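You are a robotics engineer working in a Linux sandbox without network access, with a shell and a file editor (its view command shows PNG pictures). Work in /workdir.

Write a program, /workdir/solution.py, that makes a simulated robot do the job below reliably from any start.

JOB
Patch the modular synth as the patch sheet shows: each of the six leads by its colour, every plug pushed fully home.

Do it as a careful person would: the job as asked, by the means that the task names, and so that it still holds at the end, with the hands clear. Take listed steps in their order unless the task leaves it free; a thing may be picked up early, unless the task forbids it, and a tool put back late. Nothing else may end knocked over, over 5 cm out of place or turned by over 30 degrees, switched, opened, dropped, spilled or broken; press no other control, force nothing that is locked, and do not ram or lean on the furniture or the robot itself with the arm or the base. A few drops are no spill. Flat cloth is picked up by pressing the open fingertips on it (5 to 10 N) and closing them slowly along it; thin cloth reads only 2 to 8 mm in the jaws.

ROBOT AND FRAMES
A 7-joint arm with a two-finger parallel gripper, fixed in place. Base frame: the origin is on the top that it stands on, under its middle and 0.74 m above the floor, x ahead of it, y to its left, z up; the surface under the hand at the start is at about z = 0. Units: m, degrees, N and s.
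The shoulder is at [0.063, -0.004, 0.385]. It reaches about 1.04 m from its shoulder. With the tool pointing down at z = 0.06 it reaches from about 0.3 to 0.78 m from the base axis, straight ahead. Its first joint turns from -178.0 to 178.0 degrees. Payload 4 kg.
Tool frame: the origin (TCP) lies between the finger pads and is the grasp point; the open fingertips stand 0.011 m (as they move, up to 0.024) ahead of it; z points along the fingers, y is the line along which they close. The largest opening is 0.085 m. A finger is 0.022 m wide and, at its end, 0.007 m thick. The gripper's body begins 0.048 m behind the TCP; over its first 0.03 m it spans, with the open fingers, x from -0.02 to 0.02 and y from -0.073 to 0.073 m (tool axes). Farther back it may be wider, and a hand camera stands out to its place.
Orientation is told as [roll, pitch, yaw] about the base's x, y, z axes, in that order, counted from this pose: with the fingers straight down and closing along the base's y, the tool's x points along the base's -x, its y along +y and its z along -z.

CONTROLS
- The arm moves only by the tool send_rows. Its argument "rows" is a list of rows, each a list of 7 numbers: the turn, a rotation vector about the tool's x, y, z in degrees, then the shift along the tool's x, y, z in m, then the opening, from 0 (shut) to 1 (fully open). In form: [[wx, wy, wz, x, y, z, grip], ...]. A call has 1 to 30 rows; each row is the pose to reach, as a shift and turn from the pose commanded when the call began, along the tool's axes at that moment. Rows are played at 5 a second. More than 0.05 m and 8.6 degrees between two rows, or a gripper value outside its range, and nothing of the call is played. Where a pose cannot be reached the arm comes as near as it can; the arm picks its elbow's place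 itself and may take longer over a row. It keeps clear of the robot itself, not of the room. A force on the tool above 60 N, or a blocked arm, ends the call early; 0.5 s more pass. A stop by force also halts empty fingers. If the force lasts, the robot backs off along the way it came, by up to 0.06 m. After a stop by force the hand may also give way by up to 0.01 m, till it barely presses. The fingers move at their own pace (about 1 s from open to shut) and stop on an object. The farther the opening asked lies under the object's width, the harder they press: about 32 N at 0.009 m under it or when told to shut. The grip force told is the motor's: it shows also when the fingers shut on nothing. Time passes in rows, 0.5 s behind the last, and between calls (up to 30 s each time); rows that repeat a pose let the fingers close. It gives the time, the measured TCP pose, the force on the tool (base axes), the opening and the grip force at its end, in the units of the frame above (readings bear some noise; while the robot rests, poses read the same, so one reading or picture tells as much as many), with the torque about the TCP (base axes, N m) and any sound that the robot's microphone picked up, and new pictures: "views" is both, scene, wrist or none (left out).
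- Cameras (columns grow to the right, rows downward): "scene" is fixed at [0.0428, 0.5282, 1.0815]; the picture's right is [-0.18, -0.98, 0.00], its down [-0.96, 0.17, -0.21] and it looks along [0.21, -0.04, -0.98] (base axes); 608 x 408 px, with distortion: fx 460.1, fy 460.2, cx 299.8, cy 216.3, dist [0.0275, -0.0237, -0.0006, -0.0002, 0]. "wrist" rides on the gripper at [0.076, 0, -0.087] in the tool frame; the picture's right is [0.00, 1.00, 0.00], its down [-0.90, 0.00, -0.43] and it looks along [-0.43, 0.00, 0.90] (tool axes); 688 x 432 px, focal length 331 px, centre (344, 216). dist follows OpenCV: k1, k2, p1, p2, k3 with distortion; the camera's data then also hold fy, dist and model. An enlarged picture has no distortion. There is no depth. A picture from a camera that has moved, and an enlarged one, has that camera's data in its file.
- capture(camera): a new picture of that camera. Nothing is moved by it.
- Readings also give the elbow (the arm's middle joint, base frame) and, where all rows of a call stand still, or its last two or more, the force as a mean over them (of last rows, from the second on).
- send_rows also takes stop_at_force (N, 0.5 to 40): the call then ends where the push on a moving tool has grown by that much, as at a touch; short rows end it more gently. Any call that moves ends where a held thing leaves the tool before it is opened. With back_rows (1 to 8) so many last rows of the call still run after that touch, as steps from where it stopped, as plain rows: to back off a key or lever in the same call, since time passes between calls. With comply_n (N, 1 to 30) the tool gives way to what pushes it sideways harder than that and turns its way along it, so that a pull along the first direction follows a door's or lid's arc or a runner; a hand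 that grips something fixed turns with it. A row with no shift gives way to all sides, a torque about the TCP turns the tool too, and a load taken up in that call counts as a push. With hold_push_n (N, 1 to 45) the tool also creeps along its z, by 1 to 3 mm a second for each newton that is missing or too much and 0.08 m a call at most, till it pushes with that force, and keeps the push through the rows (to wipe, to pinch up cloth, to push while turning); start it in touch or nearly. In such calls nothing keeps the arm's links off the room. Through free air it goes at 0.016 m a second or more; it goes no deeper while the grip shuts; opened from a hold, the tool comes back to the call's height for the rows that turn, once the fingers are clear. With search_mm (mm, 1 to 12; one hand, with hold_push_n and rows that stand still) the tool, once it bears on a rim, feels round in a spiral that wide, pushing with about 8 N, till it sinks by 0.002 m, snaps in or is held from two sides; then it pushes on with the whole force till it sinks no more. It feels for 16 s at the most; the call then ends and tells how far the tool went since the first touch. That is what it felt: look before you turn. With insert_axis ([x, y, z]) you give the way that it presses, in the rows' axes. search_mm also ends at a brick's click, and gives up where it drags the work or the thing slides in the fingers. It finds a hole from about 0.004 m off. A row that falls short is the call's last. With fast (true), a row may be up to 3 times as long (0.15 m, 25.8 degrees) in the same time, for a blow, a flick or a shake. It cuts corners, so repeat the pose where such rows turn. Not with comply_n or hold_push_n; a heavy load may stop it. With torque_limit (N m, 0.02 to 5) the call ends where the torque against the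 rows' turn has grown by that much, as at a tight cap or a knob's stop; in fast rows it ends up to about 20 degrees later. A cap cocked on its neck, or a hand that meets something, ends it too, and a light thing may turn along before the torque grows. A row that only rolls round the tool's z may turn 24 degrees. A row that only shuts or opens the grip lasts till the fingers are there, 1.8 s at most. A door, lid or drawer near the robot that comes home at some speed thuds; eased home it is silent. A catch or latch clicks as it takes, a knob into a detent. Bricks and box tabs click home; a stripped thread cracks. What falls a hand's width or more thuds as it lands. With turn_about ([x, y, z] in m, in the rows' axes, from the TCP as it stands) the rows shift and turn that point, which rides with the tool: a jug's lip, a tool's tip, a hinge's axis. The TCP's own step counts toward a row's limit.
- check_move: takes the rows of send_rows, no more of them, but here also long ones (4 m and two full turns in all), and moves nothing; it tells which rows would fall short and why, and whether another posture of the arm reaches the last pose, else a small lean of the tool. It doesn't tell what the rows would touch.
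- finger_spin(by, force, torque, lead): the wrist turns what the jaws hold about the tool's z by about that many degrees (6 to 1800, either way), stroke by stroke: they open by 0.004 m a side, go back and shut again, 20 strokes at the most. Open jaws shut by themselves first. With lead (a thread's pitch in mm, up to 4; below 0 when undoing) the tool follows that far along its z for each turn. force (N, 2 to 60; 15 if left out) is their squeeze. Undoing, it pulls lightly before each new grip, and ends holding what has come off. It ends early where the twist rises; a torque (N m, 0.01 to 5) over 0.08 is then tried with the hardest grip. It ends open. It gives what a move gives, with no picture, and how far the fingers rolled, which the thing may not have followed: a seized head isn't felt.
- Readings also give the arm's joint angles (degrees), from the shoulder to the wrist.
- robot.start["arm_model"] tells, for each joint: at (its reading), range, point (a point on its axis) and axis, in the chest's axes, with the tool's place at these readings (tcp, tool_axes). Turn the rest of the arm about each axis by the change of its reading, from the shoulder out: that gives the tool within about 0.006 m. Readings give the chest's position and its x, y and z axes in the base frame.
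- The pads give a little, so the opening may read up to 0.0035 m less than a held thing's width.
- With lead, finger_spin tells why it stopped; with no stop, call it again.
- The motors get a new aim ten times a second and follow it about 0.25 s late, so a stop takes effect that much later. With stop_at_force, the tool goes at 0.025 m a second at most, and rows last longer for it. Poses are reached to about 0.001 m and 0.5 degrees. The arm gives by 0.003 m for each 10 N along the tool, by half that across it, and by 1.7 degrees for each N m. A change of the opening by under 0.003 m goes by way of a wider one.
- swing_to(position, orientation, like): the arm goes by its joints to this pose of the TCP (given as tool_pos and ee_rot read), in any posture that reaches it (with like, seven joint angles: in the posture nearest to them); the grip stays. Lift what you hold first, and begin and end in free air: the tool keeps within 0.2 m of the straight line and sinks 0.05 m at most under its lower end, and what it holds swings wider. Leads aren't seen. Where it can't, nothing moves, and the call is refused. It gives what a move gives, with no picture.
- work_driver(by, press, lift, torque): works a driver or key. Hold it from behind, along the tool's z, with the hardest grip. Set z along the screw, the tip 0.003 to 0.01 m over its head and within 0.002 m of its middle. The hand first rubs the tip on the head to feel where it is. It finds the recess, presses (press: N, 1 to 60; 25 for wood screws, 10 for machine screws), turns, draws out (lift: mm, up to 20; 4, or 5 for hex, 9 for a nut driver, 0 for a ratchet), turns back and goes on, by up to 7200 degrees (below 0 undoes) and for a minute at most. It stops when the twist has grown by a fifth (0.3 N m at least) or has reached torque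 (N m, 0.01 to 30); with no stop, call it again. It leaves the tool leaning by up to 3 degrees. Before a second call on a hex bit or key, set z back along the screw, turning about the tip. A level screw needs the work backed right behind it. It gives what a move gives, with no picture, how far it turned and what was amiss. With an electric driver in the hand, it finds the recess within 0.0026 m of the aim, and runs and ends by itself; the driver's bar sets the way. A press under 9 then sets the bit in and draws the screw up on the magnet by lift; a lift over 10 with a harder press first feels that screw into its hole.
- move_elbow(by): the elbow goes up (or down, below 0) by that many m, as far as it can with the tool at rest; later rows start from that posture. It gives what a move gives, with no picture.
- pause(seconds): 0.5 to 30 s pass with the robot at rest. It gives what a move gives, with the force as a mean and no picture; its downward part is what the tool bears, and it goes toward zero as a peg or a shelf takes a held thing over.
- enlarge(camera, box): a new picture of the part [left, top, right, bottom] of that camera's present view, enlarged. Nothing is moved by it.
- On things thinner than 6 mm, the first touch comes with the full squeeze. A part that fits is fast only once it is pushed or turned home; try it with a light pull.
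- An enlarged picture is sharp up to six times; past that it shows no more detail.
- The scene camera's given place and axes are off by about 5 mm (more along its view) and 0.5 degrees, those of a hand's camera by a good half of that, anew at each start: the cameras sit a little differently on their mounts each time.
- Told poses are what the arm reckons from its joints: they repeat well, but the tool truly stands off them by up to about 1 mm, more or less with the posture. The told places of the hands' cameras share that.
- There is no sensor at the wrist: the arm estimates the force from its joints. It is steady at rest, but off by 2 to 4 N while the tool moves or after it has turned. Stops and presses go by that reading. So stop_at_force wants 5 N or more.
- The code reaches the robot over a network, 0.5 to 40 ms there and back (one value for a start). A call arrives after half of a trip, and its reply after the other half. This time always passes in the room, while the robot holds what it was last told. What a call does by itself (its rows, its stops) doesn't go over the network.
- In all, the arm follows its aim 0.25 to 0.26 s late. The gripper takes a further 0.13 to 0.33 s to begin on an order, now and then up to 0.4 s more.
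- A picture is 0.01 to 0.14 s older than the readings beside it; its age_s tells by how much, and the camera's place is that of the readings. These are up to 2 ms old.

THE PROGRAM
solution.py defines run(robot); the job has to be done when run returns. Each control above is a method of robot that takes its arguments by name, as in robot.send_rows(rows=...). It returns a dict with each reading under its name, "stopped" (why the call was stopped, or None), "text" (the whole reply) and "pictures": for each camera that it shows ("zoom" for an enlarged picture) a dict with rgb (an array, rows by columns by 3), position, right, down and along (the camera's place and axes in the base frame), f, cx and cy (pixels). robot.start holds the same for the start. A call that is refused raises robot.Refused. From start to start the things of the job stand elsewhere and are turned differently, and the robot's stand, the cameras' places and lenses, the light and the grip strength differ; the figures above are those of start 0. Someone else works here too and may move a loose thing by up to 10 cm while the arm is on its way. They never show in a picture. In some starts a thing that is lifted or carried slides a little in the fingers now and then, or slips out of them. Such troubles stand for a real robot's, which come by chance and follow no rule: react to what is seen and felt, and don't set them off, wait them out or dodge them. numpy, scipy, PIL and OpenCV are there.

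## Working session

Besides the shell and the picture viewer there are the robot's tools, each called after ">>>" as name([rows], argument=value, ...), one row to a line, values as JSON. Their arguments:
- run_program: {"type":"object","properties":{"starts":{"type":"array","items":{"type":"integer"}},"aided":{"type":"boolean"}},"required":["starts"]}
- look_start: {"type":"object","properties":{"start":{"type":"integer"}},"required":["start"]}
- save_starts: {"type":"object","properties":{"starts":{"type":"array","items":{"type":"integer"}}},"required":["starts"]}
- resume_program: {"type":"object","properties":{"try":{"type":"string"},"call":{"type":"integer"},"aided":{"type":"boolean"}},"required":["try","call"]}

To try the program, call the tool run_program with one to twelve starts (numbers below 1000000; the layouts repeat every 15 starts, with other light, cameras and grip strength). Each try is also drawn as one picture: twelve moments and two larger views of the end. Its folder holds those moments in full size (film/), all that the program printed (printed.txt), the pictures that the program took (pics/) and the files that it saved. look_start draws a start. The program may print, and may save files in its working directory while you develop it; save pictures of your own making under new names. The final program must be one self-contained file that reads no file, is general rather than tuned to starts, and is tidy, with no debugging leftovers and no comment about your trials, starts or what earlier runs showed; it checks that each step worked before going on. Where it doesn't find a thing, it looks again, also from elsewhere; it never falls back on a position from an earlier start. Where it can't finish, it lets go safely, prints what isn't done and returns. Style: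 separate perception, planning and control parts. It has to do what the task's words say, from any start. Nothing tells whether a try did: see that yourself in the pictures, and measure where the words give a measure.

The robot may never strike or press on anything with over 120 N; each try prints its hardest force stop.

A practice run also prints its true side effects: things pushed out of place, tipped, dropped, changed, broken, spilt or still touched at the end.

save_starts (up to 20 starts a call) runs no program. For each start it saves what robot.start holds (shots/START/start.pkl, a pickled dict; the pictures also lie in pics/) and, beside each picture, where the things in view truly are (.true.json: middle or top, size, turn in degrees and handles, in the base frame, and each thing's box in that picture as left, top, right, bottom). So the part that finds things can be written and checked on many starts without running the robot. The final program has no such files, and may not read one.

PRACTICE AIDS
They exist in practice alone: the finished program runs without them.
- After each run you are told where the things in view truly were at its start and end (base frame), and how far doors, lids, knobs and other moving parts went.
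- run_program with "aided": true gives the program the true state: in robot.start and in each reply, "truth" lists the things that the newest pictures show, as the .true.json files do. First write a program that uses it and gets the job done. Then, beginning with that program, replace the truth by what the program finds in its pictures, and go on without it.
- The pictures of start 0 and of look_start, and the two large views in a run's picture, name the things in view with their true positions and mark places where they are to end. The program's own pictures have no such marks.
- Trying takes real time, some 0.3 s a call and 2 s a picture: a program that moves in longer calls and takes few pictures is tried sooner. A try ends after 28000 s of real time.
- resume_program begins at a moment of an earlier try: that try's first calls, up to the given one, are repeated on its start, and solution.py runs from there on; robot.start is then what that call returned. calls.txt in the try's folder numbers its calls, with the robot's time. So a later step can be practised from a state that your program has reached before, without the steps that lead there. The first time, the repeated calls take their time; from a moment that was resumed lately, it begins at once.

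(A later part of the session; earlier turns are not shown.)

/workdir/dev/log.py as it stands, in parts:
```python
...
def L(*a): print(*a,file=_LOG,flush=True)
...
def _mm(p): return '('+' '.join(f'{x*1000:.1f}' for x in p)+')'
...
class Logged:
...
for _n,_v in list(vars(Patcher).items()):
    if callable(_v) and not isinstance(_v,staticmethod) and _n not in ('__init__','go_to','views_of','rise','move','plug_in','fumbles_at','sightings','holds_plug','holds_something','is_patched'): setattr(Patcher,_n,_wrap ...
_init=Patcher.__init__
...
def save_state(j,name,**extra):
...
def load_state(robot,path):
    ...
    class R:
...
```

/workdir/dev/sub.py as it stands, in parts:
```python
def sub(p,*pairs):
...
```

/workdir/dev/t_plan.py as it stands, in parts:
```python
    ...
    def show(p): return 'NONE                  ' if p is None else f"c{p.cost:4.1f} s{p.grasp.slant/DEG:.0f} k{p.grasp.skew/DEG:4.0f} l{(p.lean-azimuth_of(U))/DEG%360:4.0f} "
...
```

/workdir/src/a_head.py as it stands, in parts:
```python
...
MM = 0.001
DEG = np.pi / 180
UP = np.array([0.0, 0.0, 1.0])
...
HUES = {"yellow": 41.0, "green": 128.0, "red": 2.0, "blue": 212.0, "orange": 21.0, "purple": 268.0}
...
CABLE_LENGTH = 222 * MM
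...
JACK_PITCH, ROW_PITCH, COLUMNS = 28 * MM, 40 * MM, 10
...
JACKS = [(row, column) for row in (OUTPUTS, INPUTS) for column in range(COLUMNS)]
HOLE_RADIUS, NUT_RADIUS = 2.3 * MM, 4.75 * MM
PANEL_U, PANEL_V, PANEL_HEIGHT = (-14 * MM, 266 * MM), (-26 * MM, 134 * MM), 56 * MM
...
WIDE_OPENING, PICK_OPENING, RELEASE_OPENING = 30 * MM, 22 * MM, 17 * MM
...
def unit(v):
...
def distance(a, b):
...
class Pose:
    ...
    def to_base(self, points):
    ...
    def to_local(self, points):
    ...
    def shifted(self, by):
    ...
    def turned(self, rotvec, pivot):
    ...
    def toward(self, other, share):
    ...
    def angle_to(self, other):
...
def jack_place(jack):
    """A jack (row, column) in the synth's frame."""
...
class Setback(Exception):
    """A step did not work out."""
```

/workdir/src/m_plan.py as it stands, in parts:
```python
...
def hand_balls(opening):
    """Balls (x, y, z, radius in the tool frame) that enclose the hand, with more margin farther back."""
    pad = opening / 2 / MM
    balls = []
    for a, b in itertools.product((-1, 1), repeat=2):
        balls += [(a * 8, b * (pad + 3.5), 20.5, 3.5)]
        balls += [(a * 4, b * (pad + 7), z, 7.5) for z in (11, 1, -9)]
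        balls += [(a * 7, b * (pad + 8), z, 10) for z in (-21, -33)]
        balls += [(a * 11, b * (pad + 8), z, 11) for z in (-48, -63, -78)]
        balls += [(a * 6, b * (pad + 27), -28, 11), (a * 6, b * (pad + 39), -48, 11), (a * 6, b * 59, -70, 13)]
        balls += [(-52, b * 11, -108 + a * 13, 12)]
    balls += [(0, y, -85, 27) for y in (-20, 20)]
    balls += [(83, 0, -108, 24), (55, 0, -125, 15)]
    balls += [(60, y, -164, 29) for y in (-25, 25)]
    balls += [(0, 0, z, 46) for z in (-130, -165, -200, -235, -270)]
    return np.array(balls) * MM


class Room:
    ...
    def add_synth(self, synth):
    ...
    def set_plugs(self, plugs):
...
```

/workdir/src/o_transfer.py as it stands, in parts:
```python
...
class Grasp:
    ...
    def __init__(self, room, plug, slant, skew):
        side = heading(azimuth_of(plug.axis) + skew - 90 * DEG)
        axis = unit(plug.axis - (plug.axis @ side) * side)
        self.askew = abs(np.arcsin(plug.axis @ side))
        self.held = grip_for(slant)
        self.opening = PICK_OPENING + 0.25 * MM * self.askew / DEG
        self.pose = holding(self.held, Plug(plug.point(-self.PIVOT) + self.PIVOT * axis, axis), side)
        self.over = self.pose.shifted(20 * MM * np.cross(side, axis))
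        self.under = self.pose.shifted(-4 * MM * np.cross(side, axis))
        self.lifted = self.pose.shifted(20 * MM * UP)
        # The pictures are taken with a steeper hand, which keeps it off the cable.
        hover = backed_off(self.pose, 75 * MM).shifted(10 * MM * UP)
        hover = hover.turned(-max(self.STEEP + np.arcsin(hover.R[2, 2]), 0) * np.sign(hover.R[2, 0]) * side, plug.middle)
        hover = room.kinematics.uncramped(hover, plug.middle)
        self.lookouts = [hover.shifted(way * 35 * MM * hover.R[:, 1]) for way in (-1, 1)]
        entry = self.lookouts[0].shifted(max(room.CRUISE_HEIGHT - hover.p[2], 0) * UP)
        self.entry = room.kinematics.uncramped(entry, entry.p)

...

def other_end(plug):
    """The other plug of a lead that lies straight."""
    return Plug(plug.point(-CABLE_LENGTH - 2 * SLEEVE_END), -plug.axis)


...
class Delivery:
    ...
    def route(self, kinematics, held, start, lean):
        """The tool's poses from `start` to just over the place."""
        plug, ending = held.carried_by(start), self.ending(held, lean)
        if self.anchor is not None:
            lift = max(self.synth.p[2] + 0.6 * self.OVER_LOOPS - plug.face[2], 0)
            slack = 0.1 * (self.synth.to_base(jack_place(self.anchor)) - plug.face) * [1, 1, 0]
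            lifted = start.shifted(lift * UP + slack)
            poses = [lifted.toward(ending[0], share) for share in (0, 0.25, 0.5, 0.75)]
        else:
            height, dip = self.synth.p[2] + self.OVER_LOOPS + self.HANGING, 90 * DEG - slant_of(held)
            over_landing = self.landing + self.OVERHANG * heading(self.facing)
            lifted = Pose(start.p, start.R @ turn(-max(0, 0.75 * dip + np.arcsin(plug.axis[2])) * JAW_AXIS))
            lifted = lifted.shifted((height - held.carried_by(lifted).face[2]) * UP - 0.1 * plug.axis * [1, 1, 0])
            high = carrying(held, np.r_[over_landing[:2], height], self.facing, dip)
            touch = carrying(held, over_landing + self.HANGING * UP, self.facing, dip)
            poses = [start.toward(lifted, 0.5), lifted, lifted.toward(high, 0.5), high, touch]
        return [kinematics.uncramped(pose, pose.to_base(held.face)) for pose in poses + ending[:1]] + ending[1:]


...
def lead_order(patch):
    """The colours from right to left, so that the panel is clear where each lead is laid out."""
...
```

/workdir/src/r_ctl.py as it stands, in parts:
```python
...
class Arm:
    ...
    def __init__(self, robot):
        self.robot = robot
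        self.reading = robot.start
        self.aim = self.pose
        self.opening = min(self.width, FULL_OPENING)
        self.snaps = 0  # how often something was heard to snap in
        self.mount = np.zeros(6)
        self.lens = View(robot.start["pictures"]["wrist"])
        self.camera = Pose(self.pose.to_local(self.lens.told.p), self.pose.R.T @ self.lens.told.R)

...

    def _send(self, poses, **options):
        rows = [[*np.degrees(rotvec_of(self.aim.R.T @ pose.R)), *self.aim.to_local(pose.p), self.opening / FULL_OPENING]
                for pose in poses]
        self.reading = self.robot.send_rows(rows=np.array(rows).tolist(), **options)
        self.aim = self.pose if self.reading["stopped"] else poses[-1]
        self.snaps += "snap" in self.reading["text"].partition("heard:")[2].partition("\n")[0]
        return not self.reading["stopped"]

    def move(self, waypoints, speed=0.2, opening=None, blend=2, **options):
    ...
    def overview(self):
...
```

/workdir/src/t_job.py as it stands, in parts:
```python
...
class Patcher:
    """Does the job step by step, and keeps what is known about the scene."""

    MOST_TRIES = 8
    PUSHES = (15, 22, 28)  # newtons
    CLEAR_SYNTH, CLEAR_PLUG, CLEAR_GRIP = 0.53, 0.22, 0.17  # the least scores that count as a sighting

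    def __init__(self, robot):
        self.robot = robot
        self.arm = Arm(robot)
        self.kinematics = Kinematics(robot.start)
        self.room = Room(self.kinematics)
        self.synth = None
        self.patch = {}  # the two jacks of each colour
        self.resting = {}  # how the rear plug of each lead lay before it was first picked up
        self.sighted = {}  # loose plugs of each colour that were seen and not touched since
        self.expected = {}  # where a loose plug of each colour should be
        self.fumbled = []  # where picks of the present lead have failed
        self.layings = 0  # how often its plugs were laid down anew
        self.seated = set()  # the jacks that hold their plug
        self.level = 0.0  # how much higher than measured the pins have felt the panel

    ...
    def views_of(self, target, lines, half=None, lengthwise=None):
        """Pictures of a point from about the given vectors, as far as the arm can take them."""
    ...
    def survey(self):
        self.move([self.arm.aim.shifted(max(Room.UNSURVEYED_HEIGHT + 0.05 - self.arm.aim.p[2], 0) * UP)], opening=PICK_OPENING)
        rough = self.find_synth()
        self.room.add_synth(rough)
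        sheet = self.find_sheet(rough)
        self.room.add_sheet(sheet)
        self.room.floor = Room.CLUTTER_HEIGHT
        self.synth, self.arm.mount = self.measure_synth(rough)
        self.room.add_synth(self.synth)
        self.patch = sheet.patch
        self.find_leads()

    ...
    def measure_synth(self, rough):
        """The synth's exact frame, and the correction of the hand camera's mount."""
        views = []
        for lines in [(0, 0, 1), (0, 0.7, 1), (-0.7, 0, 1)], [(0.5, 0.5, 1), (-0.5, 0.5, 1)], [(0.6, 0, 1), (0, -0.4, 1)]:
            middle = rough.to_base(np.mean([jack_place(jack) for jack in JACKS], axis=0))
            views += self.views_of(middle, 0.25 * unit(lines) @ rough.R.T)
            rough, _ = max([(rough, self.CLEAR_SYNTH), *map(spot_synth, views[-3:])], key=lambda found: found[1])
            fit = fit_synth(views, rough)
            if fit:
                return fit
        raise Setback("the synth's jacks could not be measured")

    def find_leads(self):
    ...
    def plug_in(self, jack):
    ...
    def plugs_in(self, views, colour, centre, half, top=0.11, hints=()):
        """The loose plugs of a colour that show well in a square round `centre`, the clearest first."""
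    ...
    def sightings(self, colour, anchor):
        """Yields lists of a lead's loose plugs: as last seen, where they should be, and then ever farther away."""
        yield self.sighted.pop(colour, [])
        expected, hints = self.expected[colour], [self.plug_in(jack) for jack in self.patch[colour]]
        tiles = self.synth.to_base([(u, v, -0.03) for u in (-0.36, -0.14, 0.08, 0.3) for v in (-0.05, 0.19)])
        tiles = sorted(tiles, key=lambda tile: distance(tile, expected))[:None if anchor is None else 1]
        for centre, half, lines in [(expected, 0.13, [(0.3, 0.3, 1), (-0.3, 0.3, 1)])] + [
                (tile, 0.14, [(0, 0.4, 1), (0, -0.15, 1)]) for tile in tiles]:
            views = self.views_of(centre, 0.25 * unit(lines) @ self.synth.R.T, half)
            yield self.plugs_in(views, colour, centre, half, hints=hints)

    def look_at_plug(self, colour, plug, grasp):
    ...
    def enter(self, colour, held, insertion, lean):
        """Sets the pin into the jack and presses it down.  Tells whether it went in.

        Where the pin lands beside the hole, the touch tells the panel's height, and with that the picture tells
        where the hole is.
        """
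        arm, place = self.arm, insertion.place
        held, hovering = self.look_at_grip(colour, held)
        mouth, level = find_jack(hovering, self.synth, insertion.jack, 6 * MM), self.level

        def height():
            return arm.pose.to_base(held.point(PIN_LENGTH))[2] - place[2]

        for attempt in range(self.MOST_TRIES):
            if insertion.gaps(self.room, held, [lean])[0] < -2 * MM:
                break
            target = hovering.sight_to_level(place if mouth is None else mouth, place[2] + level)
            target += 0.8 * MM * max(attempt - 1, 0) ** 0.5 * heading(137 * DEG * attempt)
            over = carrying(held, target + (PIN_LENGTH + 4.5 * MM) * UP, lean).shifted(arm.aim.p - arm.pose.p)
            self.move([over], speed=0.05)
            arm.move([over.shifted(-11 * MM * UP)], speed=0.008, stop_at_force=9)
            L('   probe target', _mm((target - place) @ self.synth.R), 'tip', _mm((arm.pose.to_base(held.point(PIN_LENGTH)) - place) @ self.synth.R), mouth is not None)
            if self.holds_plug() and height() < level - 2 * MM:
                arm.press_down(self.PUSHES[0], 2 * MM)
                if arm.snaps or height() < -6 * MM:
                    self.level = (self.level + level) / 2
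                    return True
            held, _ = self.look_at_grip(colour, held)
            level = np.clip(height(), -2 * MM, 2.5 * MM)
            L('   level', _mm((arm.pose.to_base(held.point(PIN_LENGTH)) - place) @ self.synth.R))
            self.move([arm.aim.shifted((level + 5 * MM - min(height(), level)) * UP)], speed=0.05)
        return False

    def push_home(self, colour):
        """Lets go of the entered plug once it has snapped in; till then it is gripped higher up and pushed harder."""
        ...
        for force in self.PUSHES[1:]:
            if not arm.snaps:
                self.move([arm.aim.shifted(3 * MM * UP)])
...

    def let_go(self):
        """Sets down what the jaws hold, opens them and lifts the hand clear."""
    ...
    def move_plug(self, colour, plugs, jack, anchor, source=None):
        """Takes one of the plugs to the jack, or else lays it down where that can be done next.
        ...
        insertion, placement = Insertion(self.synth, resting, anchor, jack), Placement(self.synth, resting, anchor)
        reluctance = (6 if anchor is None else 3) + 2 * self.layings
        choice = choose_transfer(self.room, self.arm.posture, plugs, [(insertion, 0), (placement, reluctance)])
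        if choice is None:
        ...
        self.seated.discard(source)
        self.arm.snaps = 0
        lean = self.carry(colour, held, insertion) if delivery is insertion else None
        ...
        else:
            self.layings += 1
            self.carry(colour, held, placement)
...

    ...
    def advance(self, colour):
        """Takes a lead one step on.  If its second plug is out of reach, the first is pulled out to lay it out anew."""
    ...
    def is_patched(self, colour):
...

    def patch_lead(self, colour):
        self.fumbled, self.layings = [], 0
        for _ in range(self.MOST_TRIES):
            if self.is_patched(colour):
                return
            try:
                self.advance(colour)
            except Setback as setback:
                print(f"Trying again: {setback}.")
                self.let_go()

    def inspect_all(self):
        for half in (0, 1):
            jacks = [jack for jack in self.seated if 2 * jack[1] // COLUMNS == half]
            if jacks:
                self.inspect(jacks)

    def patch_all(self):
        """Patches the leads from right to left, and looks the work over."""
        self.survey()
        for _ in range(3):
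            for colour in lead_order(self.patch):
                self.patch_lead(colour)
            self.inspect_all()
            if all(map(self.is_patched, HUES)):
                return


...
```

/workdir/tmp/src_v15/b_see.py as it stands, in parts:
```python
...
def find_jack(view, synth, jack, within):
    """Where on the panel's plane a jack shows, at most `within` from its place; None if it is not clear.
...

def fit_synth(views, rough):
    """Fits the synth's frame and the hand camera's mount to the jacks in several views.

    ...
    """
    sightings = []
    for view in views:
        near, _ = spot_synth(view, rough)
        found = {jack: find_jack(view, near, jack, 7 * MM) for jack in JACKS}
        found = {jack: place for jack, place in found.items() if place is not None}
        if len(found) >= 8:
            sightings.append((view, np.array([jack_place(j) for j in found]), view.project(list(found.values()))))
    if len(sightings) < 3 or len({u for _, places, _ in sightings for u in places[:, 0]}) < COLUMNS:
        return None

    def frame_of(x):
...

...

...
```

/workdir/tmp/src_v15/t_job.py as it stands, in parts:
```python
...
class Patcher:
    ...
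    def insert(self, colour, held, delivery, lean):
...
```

```bash
cd /workdir && cp -r src tmp/src_ctx6a && python - <<'E'
import sys; sys.path.insert(0,'dev')
from sub import sub
sub('src/m_plan.py',
("""    balls += [(0, y, -85, 27) for y in (-20, 20)]
""","""    balls += [(x, 0, z, 6) for x in (-4, 4) for z in (11, -4, -19, -34)]
    balls += [(0, y, -85, 27) for y in (-20, 20)]
"""),
("that enclose the hand, with more margin farther back.","that enclose the hand and the space between its pads."))
sub('src/o_transfer.py',
("""        self.opening = PICK_OPENING + 0.25 * MM * self.askew / DEG
""","""        self.opening = RELEASE_OPENING if plug.axis[2] < -0.98 else PICK_OPENING + 0.25 * MM * self.askew / DEG
"""),
("""            poses = [start.toward(lifted, 0.5), lifted,""","""            back = 0.1 * plug.axis[2] ** 2 * start.R[:, 2] * [-1, -1, 0]
            poses = [start.toward(lifted, 0.5).shifted(back), lifted,"""))
sub('src/b_see.py',
("def fit_synth(views, rough):","def fit_synth(views, rough, jacks):"),
("mount to the jacks in several views.","mount to the given jacks in several views."),
("""        found = {jack: find_jack(view, near, jack, 7 * MM) for jack in JACKS}
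        found = {jack: place for jack, place in found.items() if place is not None}
        if len(found) >= 8:
""","""        found = find_jacks(view, near, jacks, 7 * MM)
        if len(found) >= 0.4 * len(jacks):
"""),
("""    if len(sightings) < 3 or len({u for _, places, _ in sightings for u in places[:, 0]}) < COLUMNS:
        return None
""","""            columns += [column for _, column in found]
    if len(sightings) < 3 or np.ptp(columns) < np.ptp([column for _, column in jacks]):
        return None
"""),
("    sightings = []\n","    sightings, columns = [], []\n"),
("""def fit_synth(""","""def find_jacks(view, synth, jacks, within):
    \"\"\"The places of those jacks that show.\"\"\"
    found = {jack: find_jack(view, synth, jack, within) for jack in jacks}
    return {jack: place for jack, place in found.items() if place is not None}


def fit_synth("""))
sub('src/r_ctl.py',
("        self.snaps = 0  # how often something was heard to snap in\n","        self.heard = set()  # the sounds that came up in moves and were not struck off since\n"),
("""        self.snaps += "snap" in self.reading["text"].partition("heard:")[2].partition("\\n")[0]
""","""        self._listen()
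"""),
("""        self.aim = self.pose if self.reading["stopped"] else pose
""","""        self.aim = self.pose if self.reading["stopped"] else pose
        self._listen()
"""),
("""    def _send(self""","""    def _listen(self):
        sounds = self.reading["text"].partition("heard:")[2].partition("\\n")[0]
        self.heard |= {sound for sound in ("snap", "pop") if sound in sounds}

    def _send(self"""))
s=open('src/t_job.py').read()
s=s.replace('if arm.snaps or','if "snap" in arm.heard or').replace('if not arm.snaps:','if "snap" not in arm.heard:').replace('self.arm.snaps = 0','self.arm.heard.discard("snap")')
open('src/t_job.py','w').write(s)
sub('src/t_job.py',
("    MOST_TRIES = 8\n","    MOST_STEPS, MOST_PROBES = 14, 8  # for each lead, and at each visit to a jack\n"),
("range(self.MOST_TRIES):\n            if insertion","range(self.MOST_PROBES):\n            if insertion"),
("0.22, 0.17","0.22, 0.18"),
("        self.layings = 0  # how often its plugs were laid down anew\n","        self.layings = dict.fromkeys(HUES, 0)  # how often the plugs of each colour were laid down anew\n"),
("2 * self.layings\n","2 * self.layings[colour]\n"),
("self.layings += 1","self.layings[colour] += 1"),
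("""        self.synth, self.arm.mount = self.measure_synth(rough)
        self.room.add_synth(self.synth)
""","""        self.measure_synth(rough)
"""),
("""        \"\"\"The synth's exact frame, and the correction of the hand camera's mount.\"\"\"
""","""        \"\"\"Finds the synth's exact frame, and the correction of the hand camera's mount.\"\"\"
"""),
("""            middle = rough.to_base(np.mean([jack_place(jack) for jack in JACKS], axis=0))
            views += self.views_of(middle, 0.25 * unit(lines) @ rough.R.T)
""","""            views += self.views_of(rough.to_base(JACKS_MIDDLE), 0.25 * unit(lines) @ rough.R.T)
"""),
("""            fit = fit_synth(views, rough)
            if fit:
                return fit
        raise Setback("the synth's jacks could not be measured")
""","""            fit = fit_synth(views, rough, self.free_jacks())
            if fit:
                self.synth, self.arm.mount = fit
                self.room.add_synth(self.synth)
                return
        raise Setback("the synth's jacks could not be measured")

    def free_jacks(self):
        return [jack for jack in JACKS if jack not in self.seated]

    def check_synth(self):
        \"\"\"Measures the synth anew if its free jacks are no longer in their places.\"\"\"
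        middle, free = self.synth.to_base(JACKS_MIDDLE), self.free_jacks()
        for line in 0.25 * unit([(0, 0.4, 1), (-0.4, 0, 1)]) @ self.synth.R.T:
            if any(len(find_jacks(view, self.synth, free, 3 * MM)) > len(free) / 2 for view in self.views_of(middle, [line])):
                return
        views = self.views_of(middle, 0.4 * unit([(0.3, 0.3, 1), (-0.3, 0.3, 1)]) @ self.synth.R.T) + [self.arm.overview()]
        rough, _ = max(map(spot_synth, views), key=lambda found: found[1])
        self.room.add_synth(rough)
        self.measure_synth(rough)
"""),
("""        \"\"\"Yields lists of a lead's loose plugs: as last seen, where they should be, and then ever farther away.\"\"\"
""","""        \"\"\"Yields lists of a lead's loose plugs: as last seen, where they should be, and then ever farther away.\"\"\"
"""),
("""        tiles = self.synth.to_base([(u, v, -0.03) for u in (-0.36, -0.14, 0.08, 0.3) for v in (-0.05, 0.19)])
        tiles = sorted(tiles, key=lambda tile: distance(tile, expected))[:None if anchor is None else 1]
        for centre, half, lines in [(expected, 0.13, [(0.3, 0.3, 1), (-0.3, 0.3, 1)])] + [
                (tile, 0.14, [(0, 0.4, 1), (0, -0.15, 1)]) for tile in tiles]:
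            views = self.views_of(centre, 0.25 * unit(lines) @ self.synth.R.T, half)
            yield self.plugs_in(views, colour, centre, half, hints=hints)
""","""        for spot in search_spots(self.synth.to_local(self.expected[colour]), anchor):
            centre = self.synth.to_base(spot)
            views = self.views_of(centre, 0.25 * lines_of_sight(spot) @ self.synth.R.T, 0.13)
            plugs = self.plugs_in(views, colour, centre, 0.13, hints=hints)
            yield plugs
            if anchor is not None and plugs and plugs[0].score > 1.5 * self.CLEAR_PLUG:
                return
"""),
("        expected, hints = self.expected[colour], [self.plug_in(jack) for jack in self.patch[colour]]\n","        hints = [self.plug_in(jack) for jack in self.patch[colour]]\n"),
("""        mouth, level = find_jack(hovering, self.synth, insertion.jack, 6 * MM), self.level
""","""        mouths, level = find_jacks(hovering, self.synth, self.free_jacks(), 6 * MM), self.level
        if insertion.jack not in mouths and len(mouths) < 2:
            raise Setback(f"the jack for the {colour} plug does not show")
"""),
("place if mouth is None else mouth,","mouths.get(insertion.jack, place),"),
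("mouth is not None)","insertion.jack in mouths)"),
("""    def patch_lead(self, colour):
        self.fumbled, self.layings = [], 0
        for _ in range(self.MOST_TRIES):
            if self.is_patched(colour):
                return
            try:
                self.advance(colour)
            except Setback as setback:
                print(f"Trying again: {setback}.")
                self.let_go()

    def inspect_all(self):
""","""    def inspect_all(self):
        self.arm.heard.discard("pop")
        self.check_synth()
"""),
("""        \"\"\"Patches the leads from right to left, and looks the work over.\"\"\"
        self.survey()
        for _ in range(3):
            for colour in lead_order(self.patch):
                self.patch_lead(colour)
            self.inspect_all()
            if all(map(self.is_patched, HUES)):
                return
""","""        \"\"\"Patches the leads from right to left.  The work is looked over at the end, and whenever a plug popped out.\"\"\"
        self.survey()
        steps = [colour for colour in lead_order(self.patch) for _ in range(self.MOST_STEPS)]
        while colour := next((colour for colour in steps if not self.is_patched(colour)), None):
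            steps.remove(colour)
            try:
                self.advance(colour)
            except Setback as setback:
                print(f"Setback: {setback}.")
                self.let_go()
                self.check_synth()
            if "pop" in self.arm.heard or all(map(self.is_patched, HUES)):
                self.inspect_all()
"""))
sub('src/a_head.py',("HOLE_RADIUS, NUT_RADIUS","JACKS_MIDDLE = np.array([(COLUMNS - 1) * JACK_PITCH, ROW_PITCH, 0.0]) / 2\nHOLE_RADIUS, NUT_RADIUS"))
sub('src/o_transfer.py',("""def other_end(plug):""","""def search_spots(expected, anchor):
    \"\"\"Points of the synth's frame round which a plug is sought: first where it should be, then on and round the synth.\"\"\"
    spots = [(u, 0.055) for u in (-0.08, 0.07, 0.2, 0.33)] + [(u, v) for u in (0.02, 0.22) for v in (-0.07, 0.18)]
    spots += [(u, v) for u in (-0.21, -0.42) for v in (-0.06, 0.16, 0.33)]
    if anchor is not None:
        spots = [spot for spot in spots if distance(spot, jack_place(anchor)[:2]) < CABLE_LENGTH + 60 * MM]
    return [expected] + [np.r_[spot, -PANEL_HEIGHT / 2] for spot in sorted(spots, key=lambda spot: distance(spot, expected[:2]))]


def lines_of_sight(spot):
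    \"\"\"Two directions from which the synth's sides hide nothing at a point; all in the synth's frame.\"\"\"
    low, high = np.transpose([PANEL_U, PANEL_V]) + [[15 * MM], [-15 * MM]]
    outward = unit([*(spot[:2] - np.clip(spot[:2], low, high) + [0, 10 * MM]), 0])
    return unit([UP + 0.4 * outward + side * 0.3 * np.cross(outward, UP) for side in (1, -1)])


def other_end(plug):"""))
E
sed -i "s/'holds_something','is_patched'/'holds_something','free_jacks','is_patched'/" dev/log.py; python --version; grep -n 'snaps\|MOST_TRIES' src/*; ./mk.sh dev/inject.py
cat > dev/x_res.py <<'E'
_adv=Patcher.advance
def _a(s,colour):
    save_state(s,f'{s.robot.n:03d}',colour=colour); return _adv(s,colour)
Patcher.advance=_a
def run(robot):
    j,e=load_state(robot,STATE)
    if not isinstance(j.layings,dict): j.layings=dict.fromkeys(HUES,0)
    j.survey=lambda:None
    PRE(j)
    j.patch_all(); print([c for c in HUES if not j.is_patched(c)])
E
cat > tmp/c.py <<'E'
STATE='/workdir/runs/024_start305/state_288.pkl'
def PRE(j):
    # practise: a stale synth frame, then a pull-out between neighbours
    S=j.synth; j.synth=S.turned(0.2*UP,S.p).shifted([0.02,0.05,0]); j.check_synth(); L('RELOCATED',_mm(S.to_local(j.synth.p)),j.synth.angle_to(S)/DEG)
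    j.room.set_plugs(map(j.plug_in,j.seated))
    for p in j.sightings('red',(1,6)): pass
    j.move_plug('red',[j.plug_in((1,6))],(1,6),None,(1,6))
E
./mk.sh dev/x_res.py tmp/c.py
```

```text
Python 3.13.15
```

>>> resume_program(try="024_start305", call=288, aided=true)

```text
start 305: the program crashed; ended at 632 s after 62 calls; force stops 0; side effects: none; picture: runs/025_start305/film.png
truly, at the start (base frame, m): yellow patch lead middle [0.322, 0.367, 0.012]; yellow patch plug middle [0.189, 0.373, 0.014], turned -92.0 degrees; yellow patch plug middle [0.454, 0.361, 0.014], turned -93.0 degrees; green patch lead middle [0.323, 0.407, 0.012]; green patch plug middle [0.191, 0.413, 0.014], turned -92.0 degrees; green patch plug middle [0.456, 0.401, 0.014], turned -93.0 degrees; red patch lead middle [0.325, 0.447, 0.012]; red patch plug middle [0.192, 0.453, 0.014], turned -92.0 degrees; red patch plug middle [0.458, 0.441, 0.014], turned -93.0 degrees; blue patch lead middle [0.327, 0.487, 0.012]; blue patch plug middle [0.194, 0.493, 0.014], turned -92.0 degrees; blue patch plug middle [0.46, 0.481, 0.014], turned -93.0 degrees; orange patch lead middle [0.329, 0.527, 0.012]; orange patch plug middle [0.196, 0.533, 0.014], turned -92.0 degrees; orange patch plug middle [0.461, 0.521, 0.014], turned -93.0 degrees; purple patch lead middle [0.33, 0.567, 0.012]
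truly, at the end (base frame, m): yellow patch lead middle [0.322, 0.367, 0.012]; yellow patch plug middle [0.189, 0.373, 0.014], turned -92.0 degrees; yellow patch plug middle [0.454, 0.361, 0.014], turned -93.0 degrees; green patch lead middle [0.323, 0.407, 0.012]; green patch plug middle [0.191, 0.413, 0.014], turned -92.0 degrees; green patch plug middle [0.456, 0.401, 0.014], turned -93.0 degrees; red patch lead middle [0.308, 0.188, 0.076]; red patch plug middle [0.324, 0.096, 0.064], turned 102.0 degrees; red patch plug middle [0.295, 0.299, 0.027], turned 16.0 degrees; blue patch lead middle [0.275, 0.111, 0.097]; blue patch plug middle [0.272, 0.141, 0.064], turned 163.0 degrees; blue patch plug middle [0.331, 0.068, 0.064], turned -51.0 degrees; orange patch lead middle [0.281, 0.054, 0.11]; orange patch plug middle [0.337, 0.041, 0.064], turned 175.0 degrees; orange patch plug middle [0.292, 0.059, 0.064], turned -120.0 degrees; purple patch lead middle [0.291, 0.059, 0.125]
Traceback (most recent call last):
  File "solution.py", line 1839, in run
    j.patch_all(); print([c for c in HUES if not j.is_patched(c)])
    ~~~~~~~~~~~^^
  File "solution.py", line 1785, in g
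    try: r=f(*a,**k)
           ~^^^^^^^^
  File "solution.py", line 1709, in patch_all
    self.advance(colour)
    ~~~~~~~~~~~~^^^^^^^^
  File "solution.py", line 1832, in _a
    save_state(s,f'{s.robot.n:03d}',colour=colour); return _adv(s,colour)
    ~~~~~~~~~~^^^^^^^^^^^^^^^^^^^^^^^^^^^^^^^^^^^^
  File "solution.py", line 1811, in save_state
    pickle.dump(dict(j=d,room=enc(dict(floor=j.room.floor,boxes=j.room.boxes,rods=j.room.rods)),arm=enc(dict(aim=j.arm.aim,opening=j.arm.opening,mount=j.arm.mount)),reading=j.arm.reading,start=j.robot.start,n=j.robot.n,extra=enc(extra)),open(f'state_{name}.pkl','wb'))
    ~~~~~~~~~~~^^^^^^^^^^^^^^^^^^^^^^^^^^^^^^^^^^^^^^^^^^^^^^^^^^^^^^^^^^^^^^^^^^^^^^^^^^^^^^^^^^^^^^^^^^^^^^^^^^^^^^^^^^^^^^^^^^^^^^^^^^^^^^^^^^^^^^^^^^^^^^^^^^^^^^^^^^^^^^^^^^^^^^^^^^^^^^^^^^^^^^^^^^^^^^^^^^^^^^^^^^^^^^^^^^^^^^^^^^^^^^^^^^^^^^^^^^^^^^^^^^^^^^^^^^^^^
AttributeError: Can't get local object 'run.<locals>.<lambda>'
```

```bash
cd /workdir && grep -E 'RELOC|fit_synth|check_synth|plugs_in red' runs/025*/log.txt | cut -c1-150; python dev/brief.py 025_start305 -a 2>/dev/null | cut -c1-200
```

```text
   fit_synth -> [Pose[[0.2459 0.2495 0.0561] -76.6], [-0.0037 -0.0014  0.001  -0.0022  0.0004 -0.002 ]] 1.2s
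 check_synth -> None 9.0s
RELOCATED (0.3 0.4 -0.5) 0.13635267798193762
 plugs_in red -> [Plug[c(-37.1 19.4 -28.0) az178 dip61 s0.32]] 0.8s
 plugs_in red -> [Plug[c(-37.0 20.6 -28.5) az168 dip64 s0.41]] 0.7s
    plugs_in red -> [Plug[c(167.4 40.1 7.7) az340 dip85 s0.44]] 0.9s
=== 025_start305
 T3.5/30/-110 red (167 40 7) az340 dip85 s0.44  T3.7/30/170 !heard: pop h32,0,.44 h32,0,.39 P
```

```bash
cd /workdir && cat mk.sh && wc -l src/*.py && cat src/t_job.py
```

```text
#!/bin/bash
cd /workdir; cat src/[a-y]_*.py dev/log.py "$@" > solution.py; python -m py_compile solution.py
  146 src/a_head.py
  190 src/b_see.py
   98 src/c_colour.py
  208 src/d_plug.py
  260 src/m_plan.py
   16 src/n_path.py
  318 src/o_transfer.py
  103 src/r_ctl.py
  387 src/t_job.py
 1726 total
# ----------------------------------------------------------------------------------------------------
# The job
# ----------------------------------------------------------------------------------------------------

class Patcher:
    """Does the job step by step, and keeps what is known about the scene."""

    MOST_STEPS, MOST_PROBES = 14, 8  # for each lead, and at each visit to a jack
    PUSHES = (15, 22, 28)  # newtons
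    CLEAR_SYNTH, CLEAR_PLUG, CLEAR_GRIP = 0.53, 0.22, 0.18  # the least scores that count as a sighting

    def __init__(self, robot):
        self.robot = robot
        self.arm = Arm(robot)
        self.kinematics = Kinematics(robot.start)
        self.room = Room(self.kinematics)
        self.synth = None
        self.patch = {}  # the two jacks of each colour
        self.resting = {}  # how the rear plug of each lead lay before it was first picked up
        self.sighted = {}  # loose plugs of each colour that were seen and not touched since
        self.expected = {}  # where a loose plug of each colour should be
        self.fumbled = []  # where picks of the present lead have failed
        self.layings = dict.fromkeys(HUES, 0)  # how often the plugs of each colour were laid down anew
        self.seated = set()  # the jacks that hold their plug
        self.level = 0.0  # how much higher than measured the pins have felt the panel

    # Getting about and looking

    def go_to(self, posture):
        route = plan_swing(self.room.with_loops(), self.arm.posture, posture, self.arm.opening)
        return bool(route) and all(self.arm.swing(self.kinematics.pose_at(q), q) for q in route)

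    def move(self, waypoints, **options):
        if not self.arm.move(waypoints, **options):
            raise Setback(f"a move was stopped ({self.arm.reading['stopped']})")

    def rise(self, back=0.0):
        """Draws the hand back along its fingers, and then up over the leads."""
        clear = backed_off(self.arm.aim, back)
        high = clear.shifted(max(Room.CRUISE_HEIGHT - clear.p[2], 0) * UP)
        self.arm.move([self.kinematics.uncramped(pose, pose.p) for pose in (clear, high)], speed=0.12)

    def views_of(self, target, lines, half=None, lengthwise=None):
        """Pictures of a point from about the given vectors, as far as the arm can take them."""
        arm, views = self.arm, []
        for line in lines:
            taken = [view.camera.p - target for view in views]
            posture = plan_view(self.room.with_loops(), arm.posture, arm.camera, target, line, arm.opening, taken, lengthwise)
            if posture is not None and self.go_to(posture):
                views.append(arm.look_closely(target, half) if half else arm.look())
        return views

    # The survey

    def survey(self):
        self.move([self.arm.aim.shifted(max(Room.UNSURVEYED_HEIGHT + 0.05 - self.arm.aim.p[2], 0) * UP)], opening=PICK_OPENING)
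        rough = self.find_synth()
        self.room.add_synth(rough)
        sheet = self.find_sheet(rough)
        self.room.add_sheet(sheet)
        self.room.floor = Room.CLUTTER_HEIGHT
        self.measure_synth(rough)
        self.patch = sheet.patch
        self.find_leads()

    def find_synth(self):
        """The synth's rough frame, from the first pictures or else from looks all over the table."""
        views = [View(picture) for picture in self.robot.start["pictures"].values()]
        for azimuth in np.array([0, 45, -45, 90, -90, 0]) * DEG:
            for view in views:
                rough, score = spot_synth(view)
                if score > self.CLEAR_SYNTH:
                    return rough
            views = self.views_of(0.4 * heading(azimuth), [0.55 * UP]) + [self.arm.overview()]
        raise Setback("the synth was not found")

    def find_sheet(self, synth):
        """Reads the patch sheet; it is sought behind the synth, and then farther to the sides."""
        views = []
        for target in [(0.03, 0.31), (0.1, 0.25), (-0.05, 0.38), (0.35, 0.3), (-0.35, 0.3)]:
            lines = np.array([(-0.11, -0.22, 0.42), (0.11, -0.22, 0.42)]) @ synth.R.T
            for view in self.views_of(synth.to_base([*target, 0.06]), lines, lengthwise=synth.R[:, 0]):
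                for other in views:
                    sheet = read_sheet(other, view) if distance(other.camera.p, view.camera.p) > 0.1 else None
                    if sheet:
                        return sheet
                views.append(view)
        raise Setback("the patch sheet could not be read")

    def measure_synth(self, rough):
        """Finds the synth's exact frame, and the correction of the hand camera's mount."""
        views = []
        for lines in [(0, 0, 1), (0, 0.7, 1), (-0.7, 0, 1)], [(0.5, 0.5, 1), (-0.5, 0.5, 1)], [(0.6, 0, 1), (0, -0.4, 1)]:
            views += self.views_of(rough.to_base(JACKS_MIDDLE), 0.25 * unit(lines) @ rough.R.T)
            rough, _ = max([(rough, self.CLEAR_SYNTH), *map(spot_synth, views[-3:])], key=lambda found: found[1])
            fit = fit_synth(views, rough, self.free_jacks())
            if fit:
                self.synth, self.arm.mount = fit
                self.room.add_synth(self.synth)
                return
        raise Setback("the synth's jacks could not be measured")

    def free_jacks(self):
        return [jack for jack in JACKS if jack not in self.seated]

    def check_synth(self):
        """Measures the synth anew if its free jacks are no longer in their places."""
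        middle, free = self.synth.to_base(JACKS_MIDDLE), self.free_jacks()
        for line in 0.25 * unit([(0, 0.4, 1), (-0.4, 0, 1)]) @ self.synth.R.T:
            if any(len(find_jacks(view, self.synth, free, 3 * MM)) > len(free) / 2 for view in self.views_of(middle, [line])):
                return
        views = self.views_of(middle, 0.4 * unit([(0.3, 0.3, 1), (-0.3, 0.3, 1)]) @ self.synth.R.T) + [self.arm.overview()]
        rough, _ = max(map(spot_synth, views), key=lambda found: found[1])
        self.room.add_synth(rough)
        self.measure_synth(rough)

    def find_leads(self):
        """Notes the plugs that lie to the left of the synth."""
        centre = self.synth.to_base([-0.2, 0.17, TRAY_HEIGHT - PANEL_HEIGHT + BODY_RADIUS])
        views = self.views_of(centre, 0.3 * unit([(0.25, 0, 1), (-0.25, 0, 1)]) @ self.synth.R.T)
        for colour in HUES:
            self.sighted[colour] = self.plugs_in(views, colour, centre, 0.2, top=24 * MM)
            self.expected[colour] = centre

    # Finding plugs

    def plug_in(self, jack):
        return Plug(self.synth.to_base(jack_place(jack)), -UP)

    def plugs_in(self, views, colour, centre, half, top=0.11, hints=()):
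        """The loose plugs of a colour that show well in a square round `centre`, the clearest first."""
        if len(views) < 2:
            return []
        room = self.room.with_floor(0.0)
        plugs = PlugFinder(views, colour).search(centre, half, top, lambda points: room.gap(points) > 0, list(hints))
        return [plug for plug in plugs if plug.score > self.CLEAR_PLUG]

    def fumbles_at(self, plug):
        return sum(distance(place, plug.middle) < 15 * MM for place in self.fumbled)

    def sightings(self, colour, anchor):
        """Yields lists of a lead's loose plugs: as last seen, where they should be, and then ever farther away."""
        yield self.sighted.pop(colour, [])
        hints = [self.plug_in(jack) for jack in self.patch[colour]]
        for spot in search_spots(self.synth.to_local(self.expected[colour]), anchor):
            centre = self.synth.to_base(spot)
            views = self.views_of(centre, 0.25 * lines_of_sight(spot) @ self.synth.R.T, 0.13)
            plugs = self.plugs_in(views, colour, centre, 0.13, hints=hints)
            yield plugs
            if anchor is not None and plugs and plugs[0].score > 1.5 * self.CLEAR_PLUG:
                return

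    def look_at_plug(self, colour, plug, grasp):
        """The plug as it lies now, from close by."""
        views = []
        for lookout in grasp.lookouts:
            self.move([lookout], opening=grasp.opening)
            views.append(self.arm.look_closely(plug.middle, 50 * MM))
        plugs = self.plugs_in(views, colour, plug.middle, 40 * MM, hints=[plug])
        if not plugs:
            raise Setback(f"the {colour} plug is not where it was")
        return plugs[0]

    def holds_something(self):
        return self.arm.opening == 0 and self.arm.width > 2 * MM

    def holds_plug(self):
        return self.holds_something() and 9 * MM < self.arm.width < 12.5 * MM

    def look_at_grip(self, colour, held):
        """The plug in the tool frame as the jaws now hold it, and the view that shows it."""
        arm = self.arm
        if self.holds_plug():
            view = arm.look_closely(arm.pose.to_base(held.middle), 35 * MM, mask=False)
            held = PlugFinder([view], colour).in_hand(held, arm.pose)
            if held.score > self.CLEAR_GRIP:
                return held, view
        raise Setback(f"the jaws do not hold the {colour} plug well")

    def inspect(self, jacks):
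        """Looks whether the plugs of neighbouring jacks are still home, and notes those that plainly are not."""
        centre = np.mean([self.plug_in(jack).middle for jack in jacks], axis=0)
        lines = 0.24 * unit([(0.45, 0.9, 1), (-0.2, 1, 1), (-0.8, 0.6, 1)]) @ self.synth.R.T
        views = self.views_of(centre, lines, 90 * MM)
        if len(views) < 2:
            raise Setback("the plugs could not be looked over")
        for colour, jack in [(colour, jack) for colour in HUES for jack in self.patch[colour] if jack in jacks]:
            mouth = self.plug_in(jack).face
            plug = PlugFinder(views, colour).at_jack(mouth)
            L('   inspect', colour, jack, _mm((plug.face - mouth) @ self.synth.R), round(plug.score, 2))
            if plug.score > self.CLEAR_PLUG and plug.face[2] > mouth[2] + 3.5 * MM:
                self.seated.discard(jack)
                self.sighted[colour] = [plug]
            elif plug.score < 0.4 * self.CLEAR_PLUG:
                self.seated.discard(jack)
                self.expected[colour] = mouth

    # Handling a plug

    def pick(self, colour, plug, plan, delivery):
        """Grips the plug and lifts it a little.  Returns it in the tool frame."""
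        arm = self.arm
        self.expected[colour] = plug.middle
        self.fumbled.append(plug.middle)
        if not self.go_to(plan.posture):
            raise Setback(f"the arm found no way to the {colour} plug")
        plug = self.look_at_plug(colour, plug, plan.grasp)
        plan = plan_transfer(self.room, arm.posture, plug, delivery, swing=False)
        if plan is None:
            self.sighted[colour] = [plug]
            raise Setback(f"the {colour} plug needs another posture")
        grasp = plan.grasp
        self.move([grasp.over], speed=0.12, opening=grasp.opening)
        arm.move([grasp.under], speed=0.016, stop_at_force=7)
        L('   depth', _mm(arm.pose.p - grasp.pose.p))
        # The flatter a plug lies, the more surely it rests on what the fingertips now touch.
        held = grasp.held.carried_by(arm.pose.toward(grasp.pose, min(2 * abs(plug.axis[2]), 1))).seen_from(arm.pose)
        arm.set_opening(0.0)
        if not self.holds_something():
            raise Setback(f"the jaws missed the {colour} plug")
        self.move([grasp.lifted], speed=0.08)
        return self.look_at_grip(colour, held)[0]

    def carry(self, colour, held, delivery):
        """Takes the held plug to just over its place.  Returns the hand's lean there; None if it cannot go there."""
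        arm = self.arm
        lean = plan_lean(self.room, arm.posture, held, delivery)
        if lean is not None:
            self.fumbled.clear()
            route = delivery.route(self.kinematics, held, arm.aim, lean)
            for leg, speed in (route[:Delivery.OUTWARD], 0.14), (route[Delivery.OUTWARD:], 0.08):
                arrived = arm.move(leg, speed=speed, blend=4)
                self.expected[colour] = self.synth.to_base(ground_under(self.synth.to_local(arm.pose.p)))
                arm.settle(1.5)
                if not arrived or not self.holds_plug():
                    raise Setback(f"the {colour} plug " + ("was held up" if self.holds_plug() else "slipped") + " on its way")
        return lean

    def enter(self, colour, held, insertion, lean):
        """Sets the pin into the jack and presses it down.  Tells whether it went in.

        Where the pin lands beside the hole, the touch tells the panel's height, and with that the picture tells
        where the hole is.
        """
        arm, place = self.arm, insertion.place
        held, hovering = self.look_at_grip(colour, held)
        mouths, level = find_jacks(hovering, self.synth, self.free_jacks(), 6 * MM), self.level
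        if insertion.jack not in mouths and len(mouths) < 2:
            raise Setback(f"the jack for the {colour} plug does not show")

        def height():
            return arm.pose.to_base(held.point(PIN_LENGTH))[2] - place[2]

        for attempt in range(self.MOST_PROBES):
            if insertion.gaps(self.room, held, [lean])[0] < -2 * MM:
                break
            target = hovering.sight_to_level(mouths.get(insertion.jack, place), place[2] + level)
            target += 0.8 * MM * max(attempt - 1, 0) ** 0.5 * heading(137 * DEG * attempt)
            over = carrying(held, target + (PIN_LENGTH + 4.5 * MM) * UP, lean).shifted(arm.aim.p - arm.pose.p)
            self.move([over], speed=0.05)
            arm.move([over.shifted(-11 * MM * UP)], speed=0.008, stop_at_force=9)
            L('   probe target', _mm((target - place) @ self.synth.R), 'tip', _mm((arm.pose.to_base(held.point(PIN_LENGTH)) - place) @ self.synth.R), insertion.jack in mouths)
            if self.holds_plug() and height() < level - 2 * MM:
                arm.press_down(self.PUSHES[0], 2 * MM)
                if "snap" in arm.heard or height() < -6 * MM:
                    self.level = (self.level + level) / 2
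                    return True
            held, _ = self.look_at_grip(colour, held)
            level = np.clip(height(), -2 * MM, 2.5 * MM)
            L('   level', _mm((arm.pose.to_base(held.point(PIN_LENGTH)) - place) @ self.synth.R))
            self.move([arm.aim.shifted((level + 5 * MM - min(height(), level)) * UP)], speed=0.05)
        return False

    def push_home(self, colour):
        """Lets go of the entered plug once it has snapped in; till then it is gripped higher up and pushed harder."""
        arm = self.arm
        arm.set_opening(RELEASE_OPENING)
        for force in self.PUSHES[1:]:
            if "snap" not in arm.heard:
                self.move([arm.aim.shifted(3 * MM * UP)])
                arm.set_opening(0.0)
                if self.holds_plug():
                    arm.press_down(force, 2 * MM)
                arm.set_opening(RELEASE_OPENING)
        if "snap" not in arm.heard:
            raise Setback(f"the {colour} plug did not go home")

    def let_go(self):
        """Sets down what the jaws hold, opens them and lifts the hand clear."""
        arm, room = self.arm, self.room.with_floor(TRAY_HEIGHT)

        def gap(opening):
            return room.hand_gap(arm.pose.p[None], arm.pose.R[None], opening)[0]

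        if self.holds_something():
            arm.move([arm.aim.shifted(-max(gap(RELEASE_OPENING), 0) * UP)], speed=0.025, stop_at_force=8)
        if arm.opening == 0:
            roomy = gap(WIDE_OPENING) > min(gap(RELEASE_OPENING), 0) - 1 * MM
            arm.set_opening(np.clip(arm.width + 6 * MM, WIDE_OPENING if roomy else RELEASE_OPENING, FULL_OPENING))
        self.rise(30 * MM)

    def move_plug(self, colour, plugs, jack, anchor, source=None):
        """Takes one of the plugs to the jack, or else lays it down where that can be done next.

        `anchor` is the jack that holds the lead's other plug, and `source` the one that holds this plug, if any.
        Tells whether a plug was within reach.
        """
        plugs = [plug for plug in plugs if self.fumbles_at(plug) < 2][:2 if anchor is None else 1]
        if not plugs:
            return False
        self.room.set_plugs(map(self.plug_in, self.seated - {source}))
        resting = self.resting.get(colour) or rear_end(self.synth, plugs[0])
        insertion, placement = Insertion(self.synth, resting, anchor, jack), Placement(self.synth, resting, anchor)
        reluctance = (6 if anchor is None else 3) + 2 * self.layings[colour]
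        choice = choose_transfer(self.room, self.arm.posture, plugs, [(insertion, 0), (placement, reluctance)])
        if choice is None:
            return False
        plug, plan, delivery = choice
        held = self.pick(colour, plug, plan, delivery)
        self.resting[colour] = resting
        self.seated.discard(source)
        self.arm.heard.discard("snap")
        lean = self.carry(colour, held, insertion) if delivery is insertion else None
        if lean is not None and self.enter(colour, held, insertion, lean):
            self.push_home(colour)
            self.seated.add(jack)
            self.expected[colour] = insertion.landing + 60 * MM * self.synth.R[:, 0]
            self.rise(55 * MM)
        else:
            self.layings[colour] += 1
            self.carry(colour, held, placement)
            self.let_go()
        return True

    # The leads

    def advance(self, colour):
        """Takes a lead one step on.  If its second plug is out of reach, the first is pulled out to lay it out anew."""
        first, second = jack_order(self.patch[colour])
        anchor = next((jack for jack in (first, second) if jack in self.seated), None)
        self.room.set_plugs(map(self.plug_in, self.seated))
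        for plugs in self.sightings(colour, anchor):
            if self.move_plug(colour, plugs, second if anchor == first else first, anchor):
                return
        self.fumbled.clear()
        if anchor is not None:
            self.inspect([anchor])
            if anchor not in self.seated or self.move_plug(colour, [self.plug_in(anchor)], first, None, anchor):
                return
        raise Setback(f"no {colour} plug was found within reach")

    def is_patched(self, colour):
        return colour in self.patch and self.seated.issuperset(self.patch[colour])

    def inspect_all(self):
        self.arm.heard.discard("pop")
        self.check_synth()
        for half in (0, 1):
            jacks = [jack for jack in self.seated if 2 * jack[1] // COLUMNS == half]
            if jacks:
                self.inspect(jacks)

    def patch_all(self):
        """Patches the leads from right to left.  The work is looked over at the end, and whenever a plug popped out."""
        self.survey()
        steps = [colour for colour in lead_order(self.patch) for _ in range(self.MOST_STEPS)]
        while colour := next((colour for colour in steps if not self.is_patched(colour)), None):
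            steps.remove(colour)
            try:
                self.advance(colour)
            except Setback as setback:
                print(f"Setback: {setback}.")
                self.let_go()
                self.check_synth()
            if "pop" in self.arm.heard or all(map(self.is_patched, HUES)):
                self.inspect_all()


def run(robot):
    patcher = Patcher(robot)
    try:
        patcher.patch_all()
    except (Setback, robot.Refused) as trouble:
        print(f"Stopped: {trouble}.")
        patcher.let_go()
    missing = [colour for colour in HUES if not patcher.is_patched(colour)]
    print(f"Not patched: {', '.join(missing)}." if missing else "All six leads are patched.")
```

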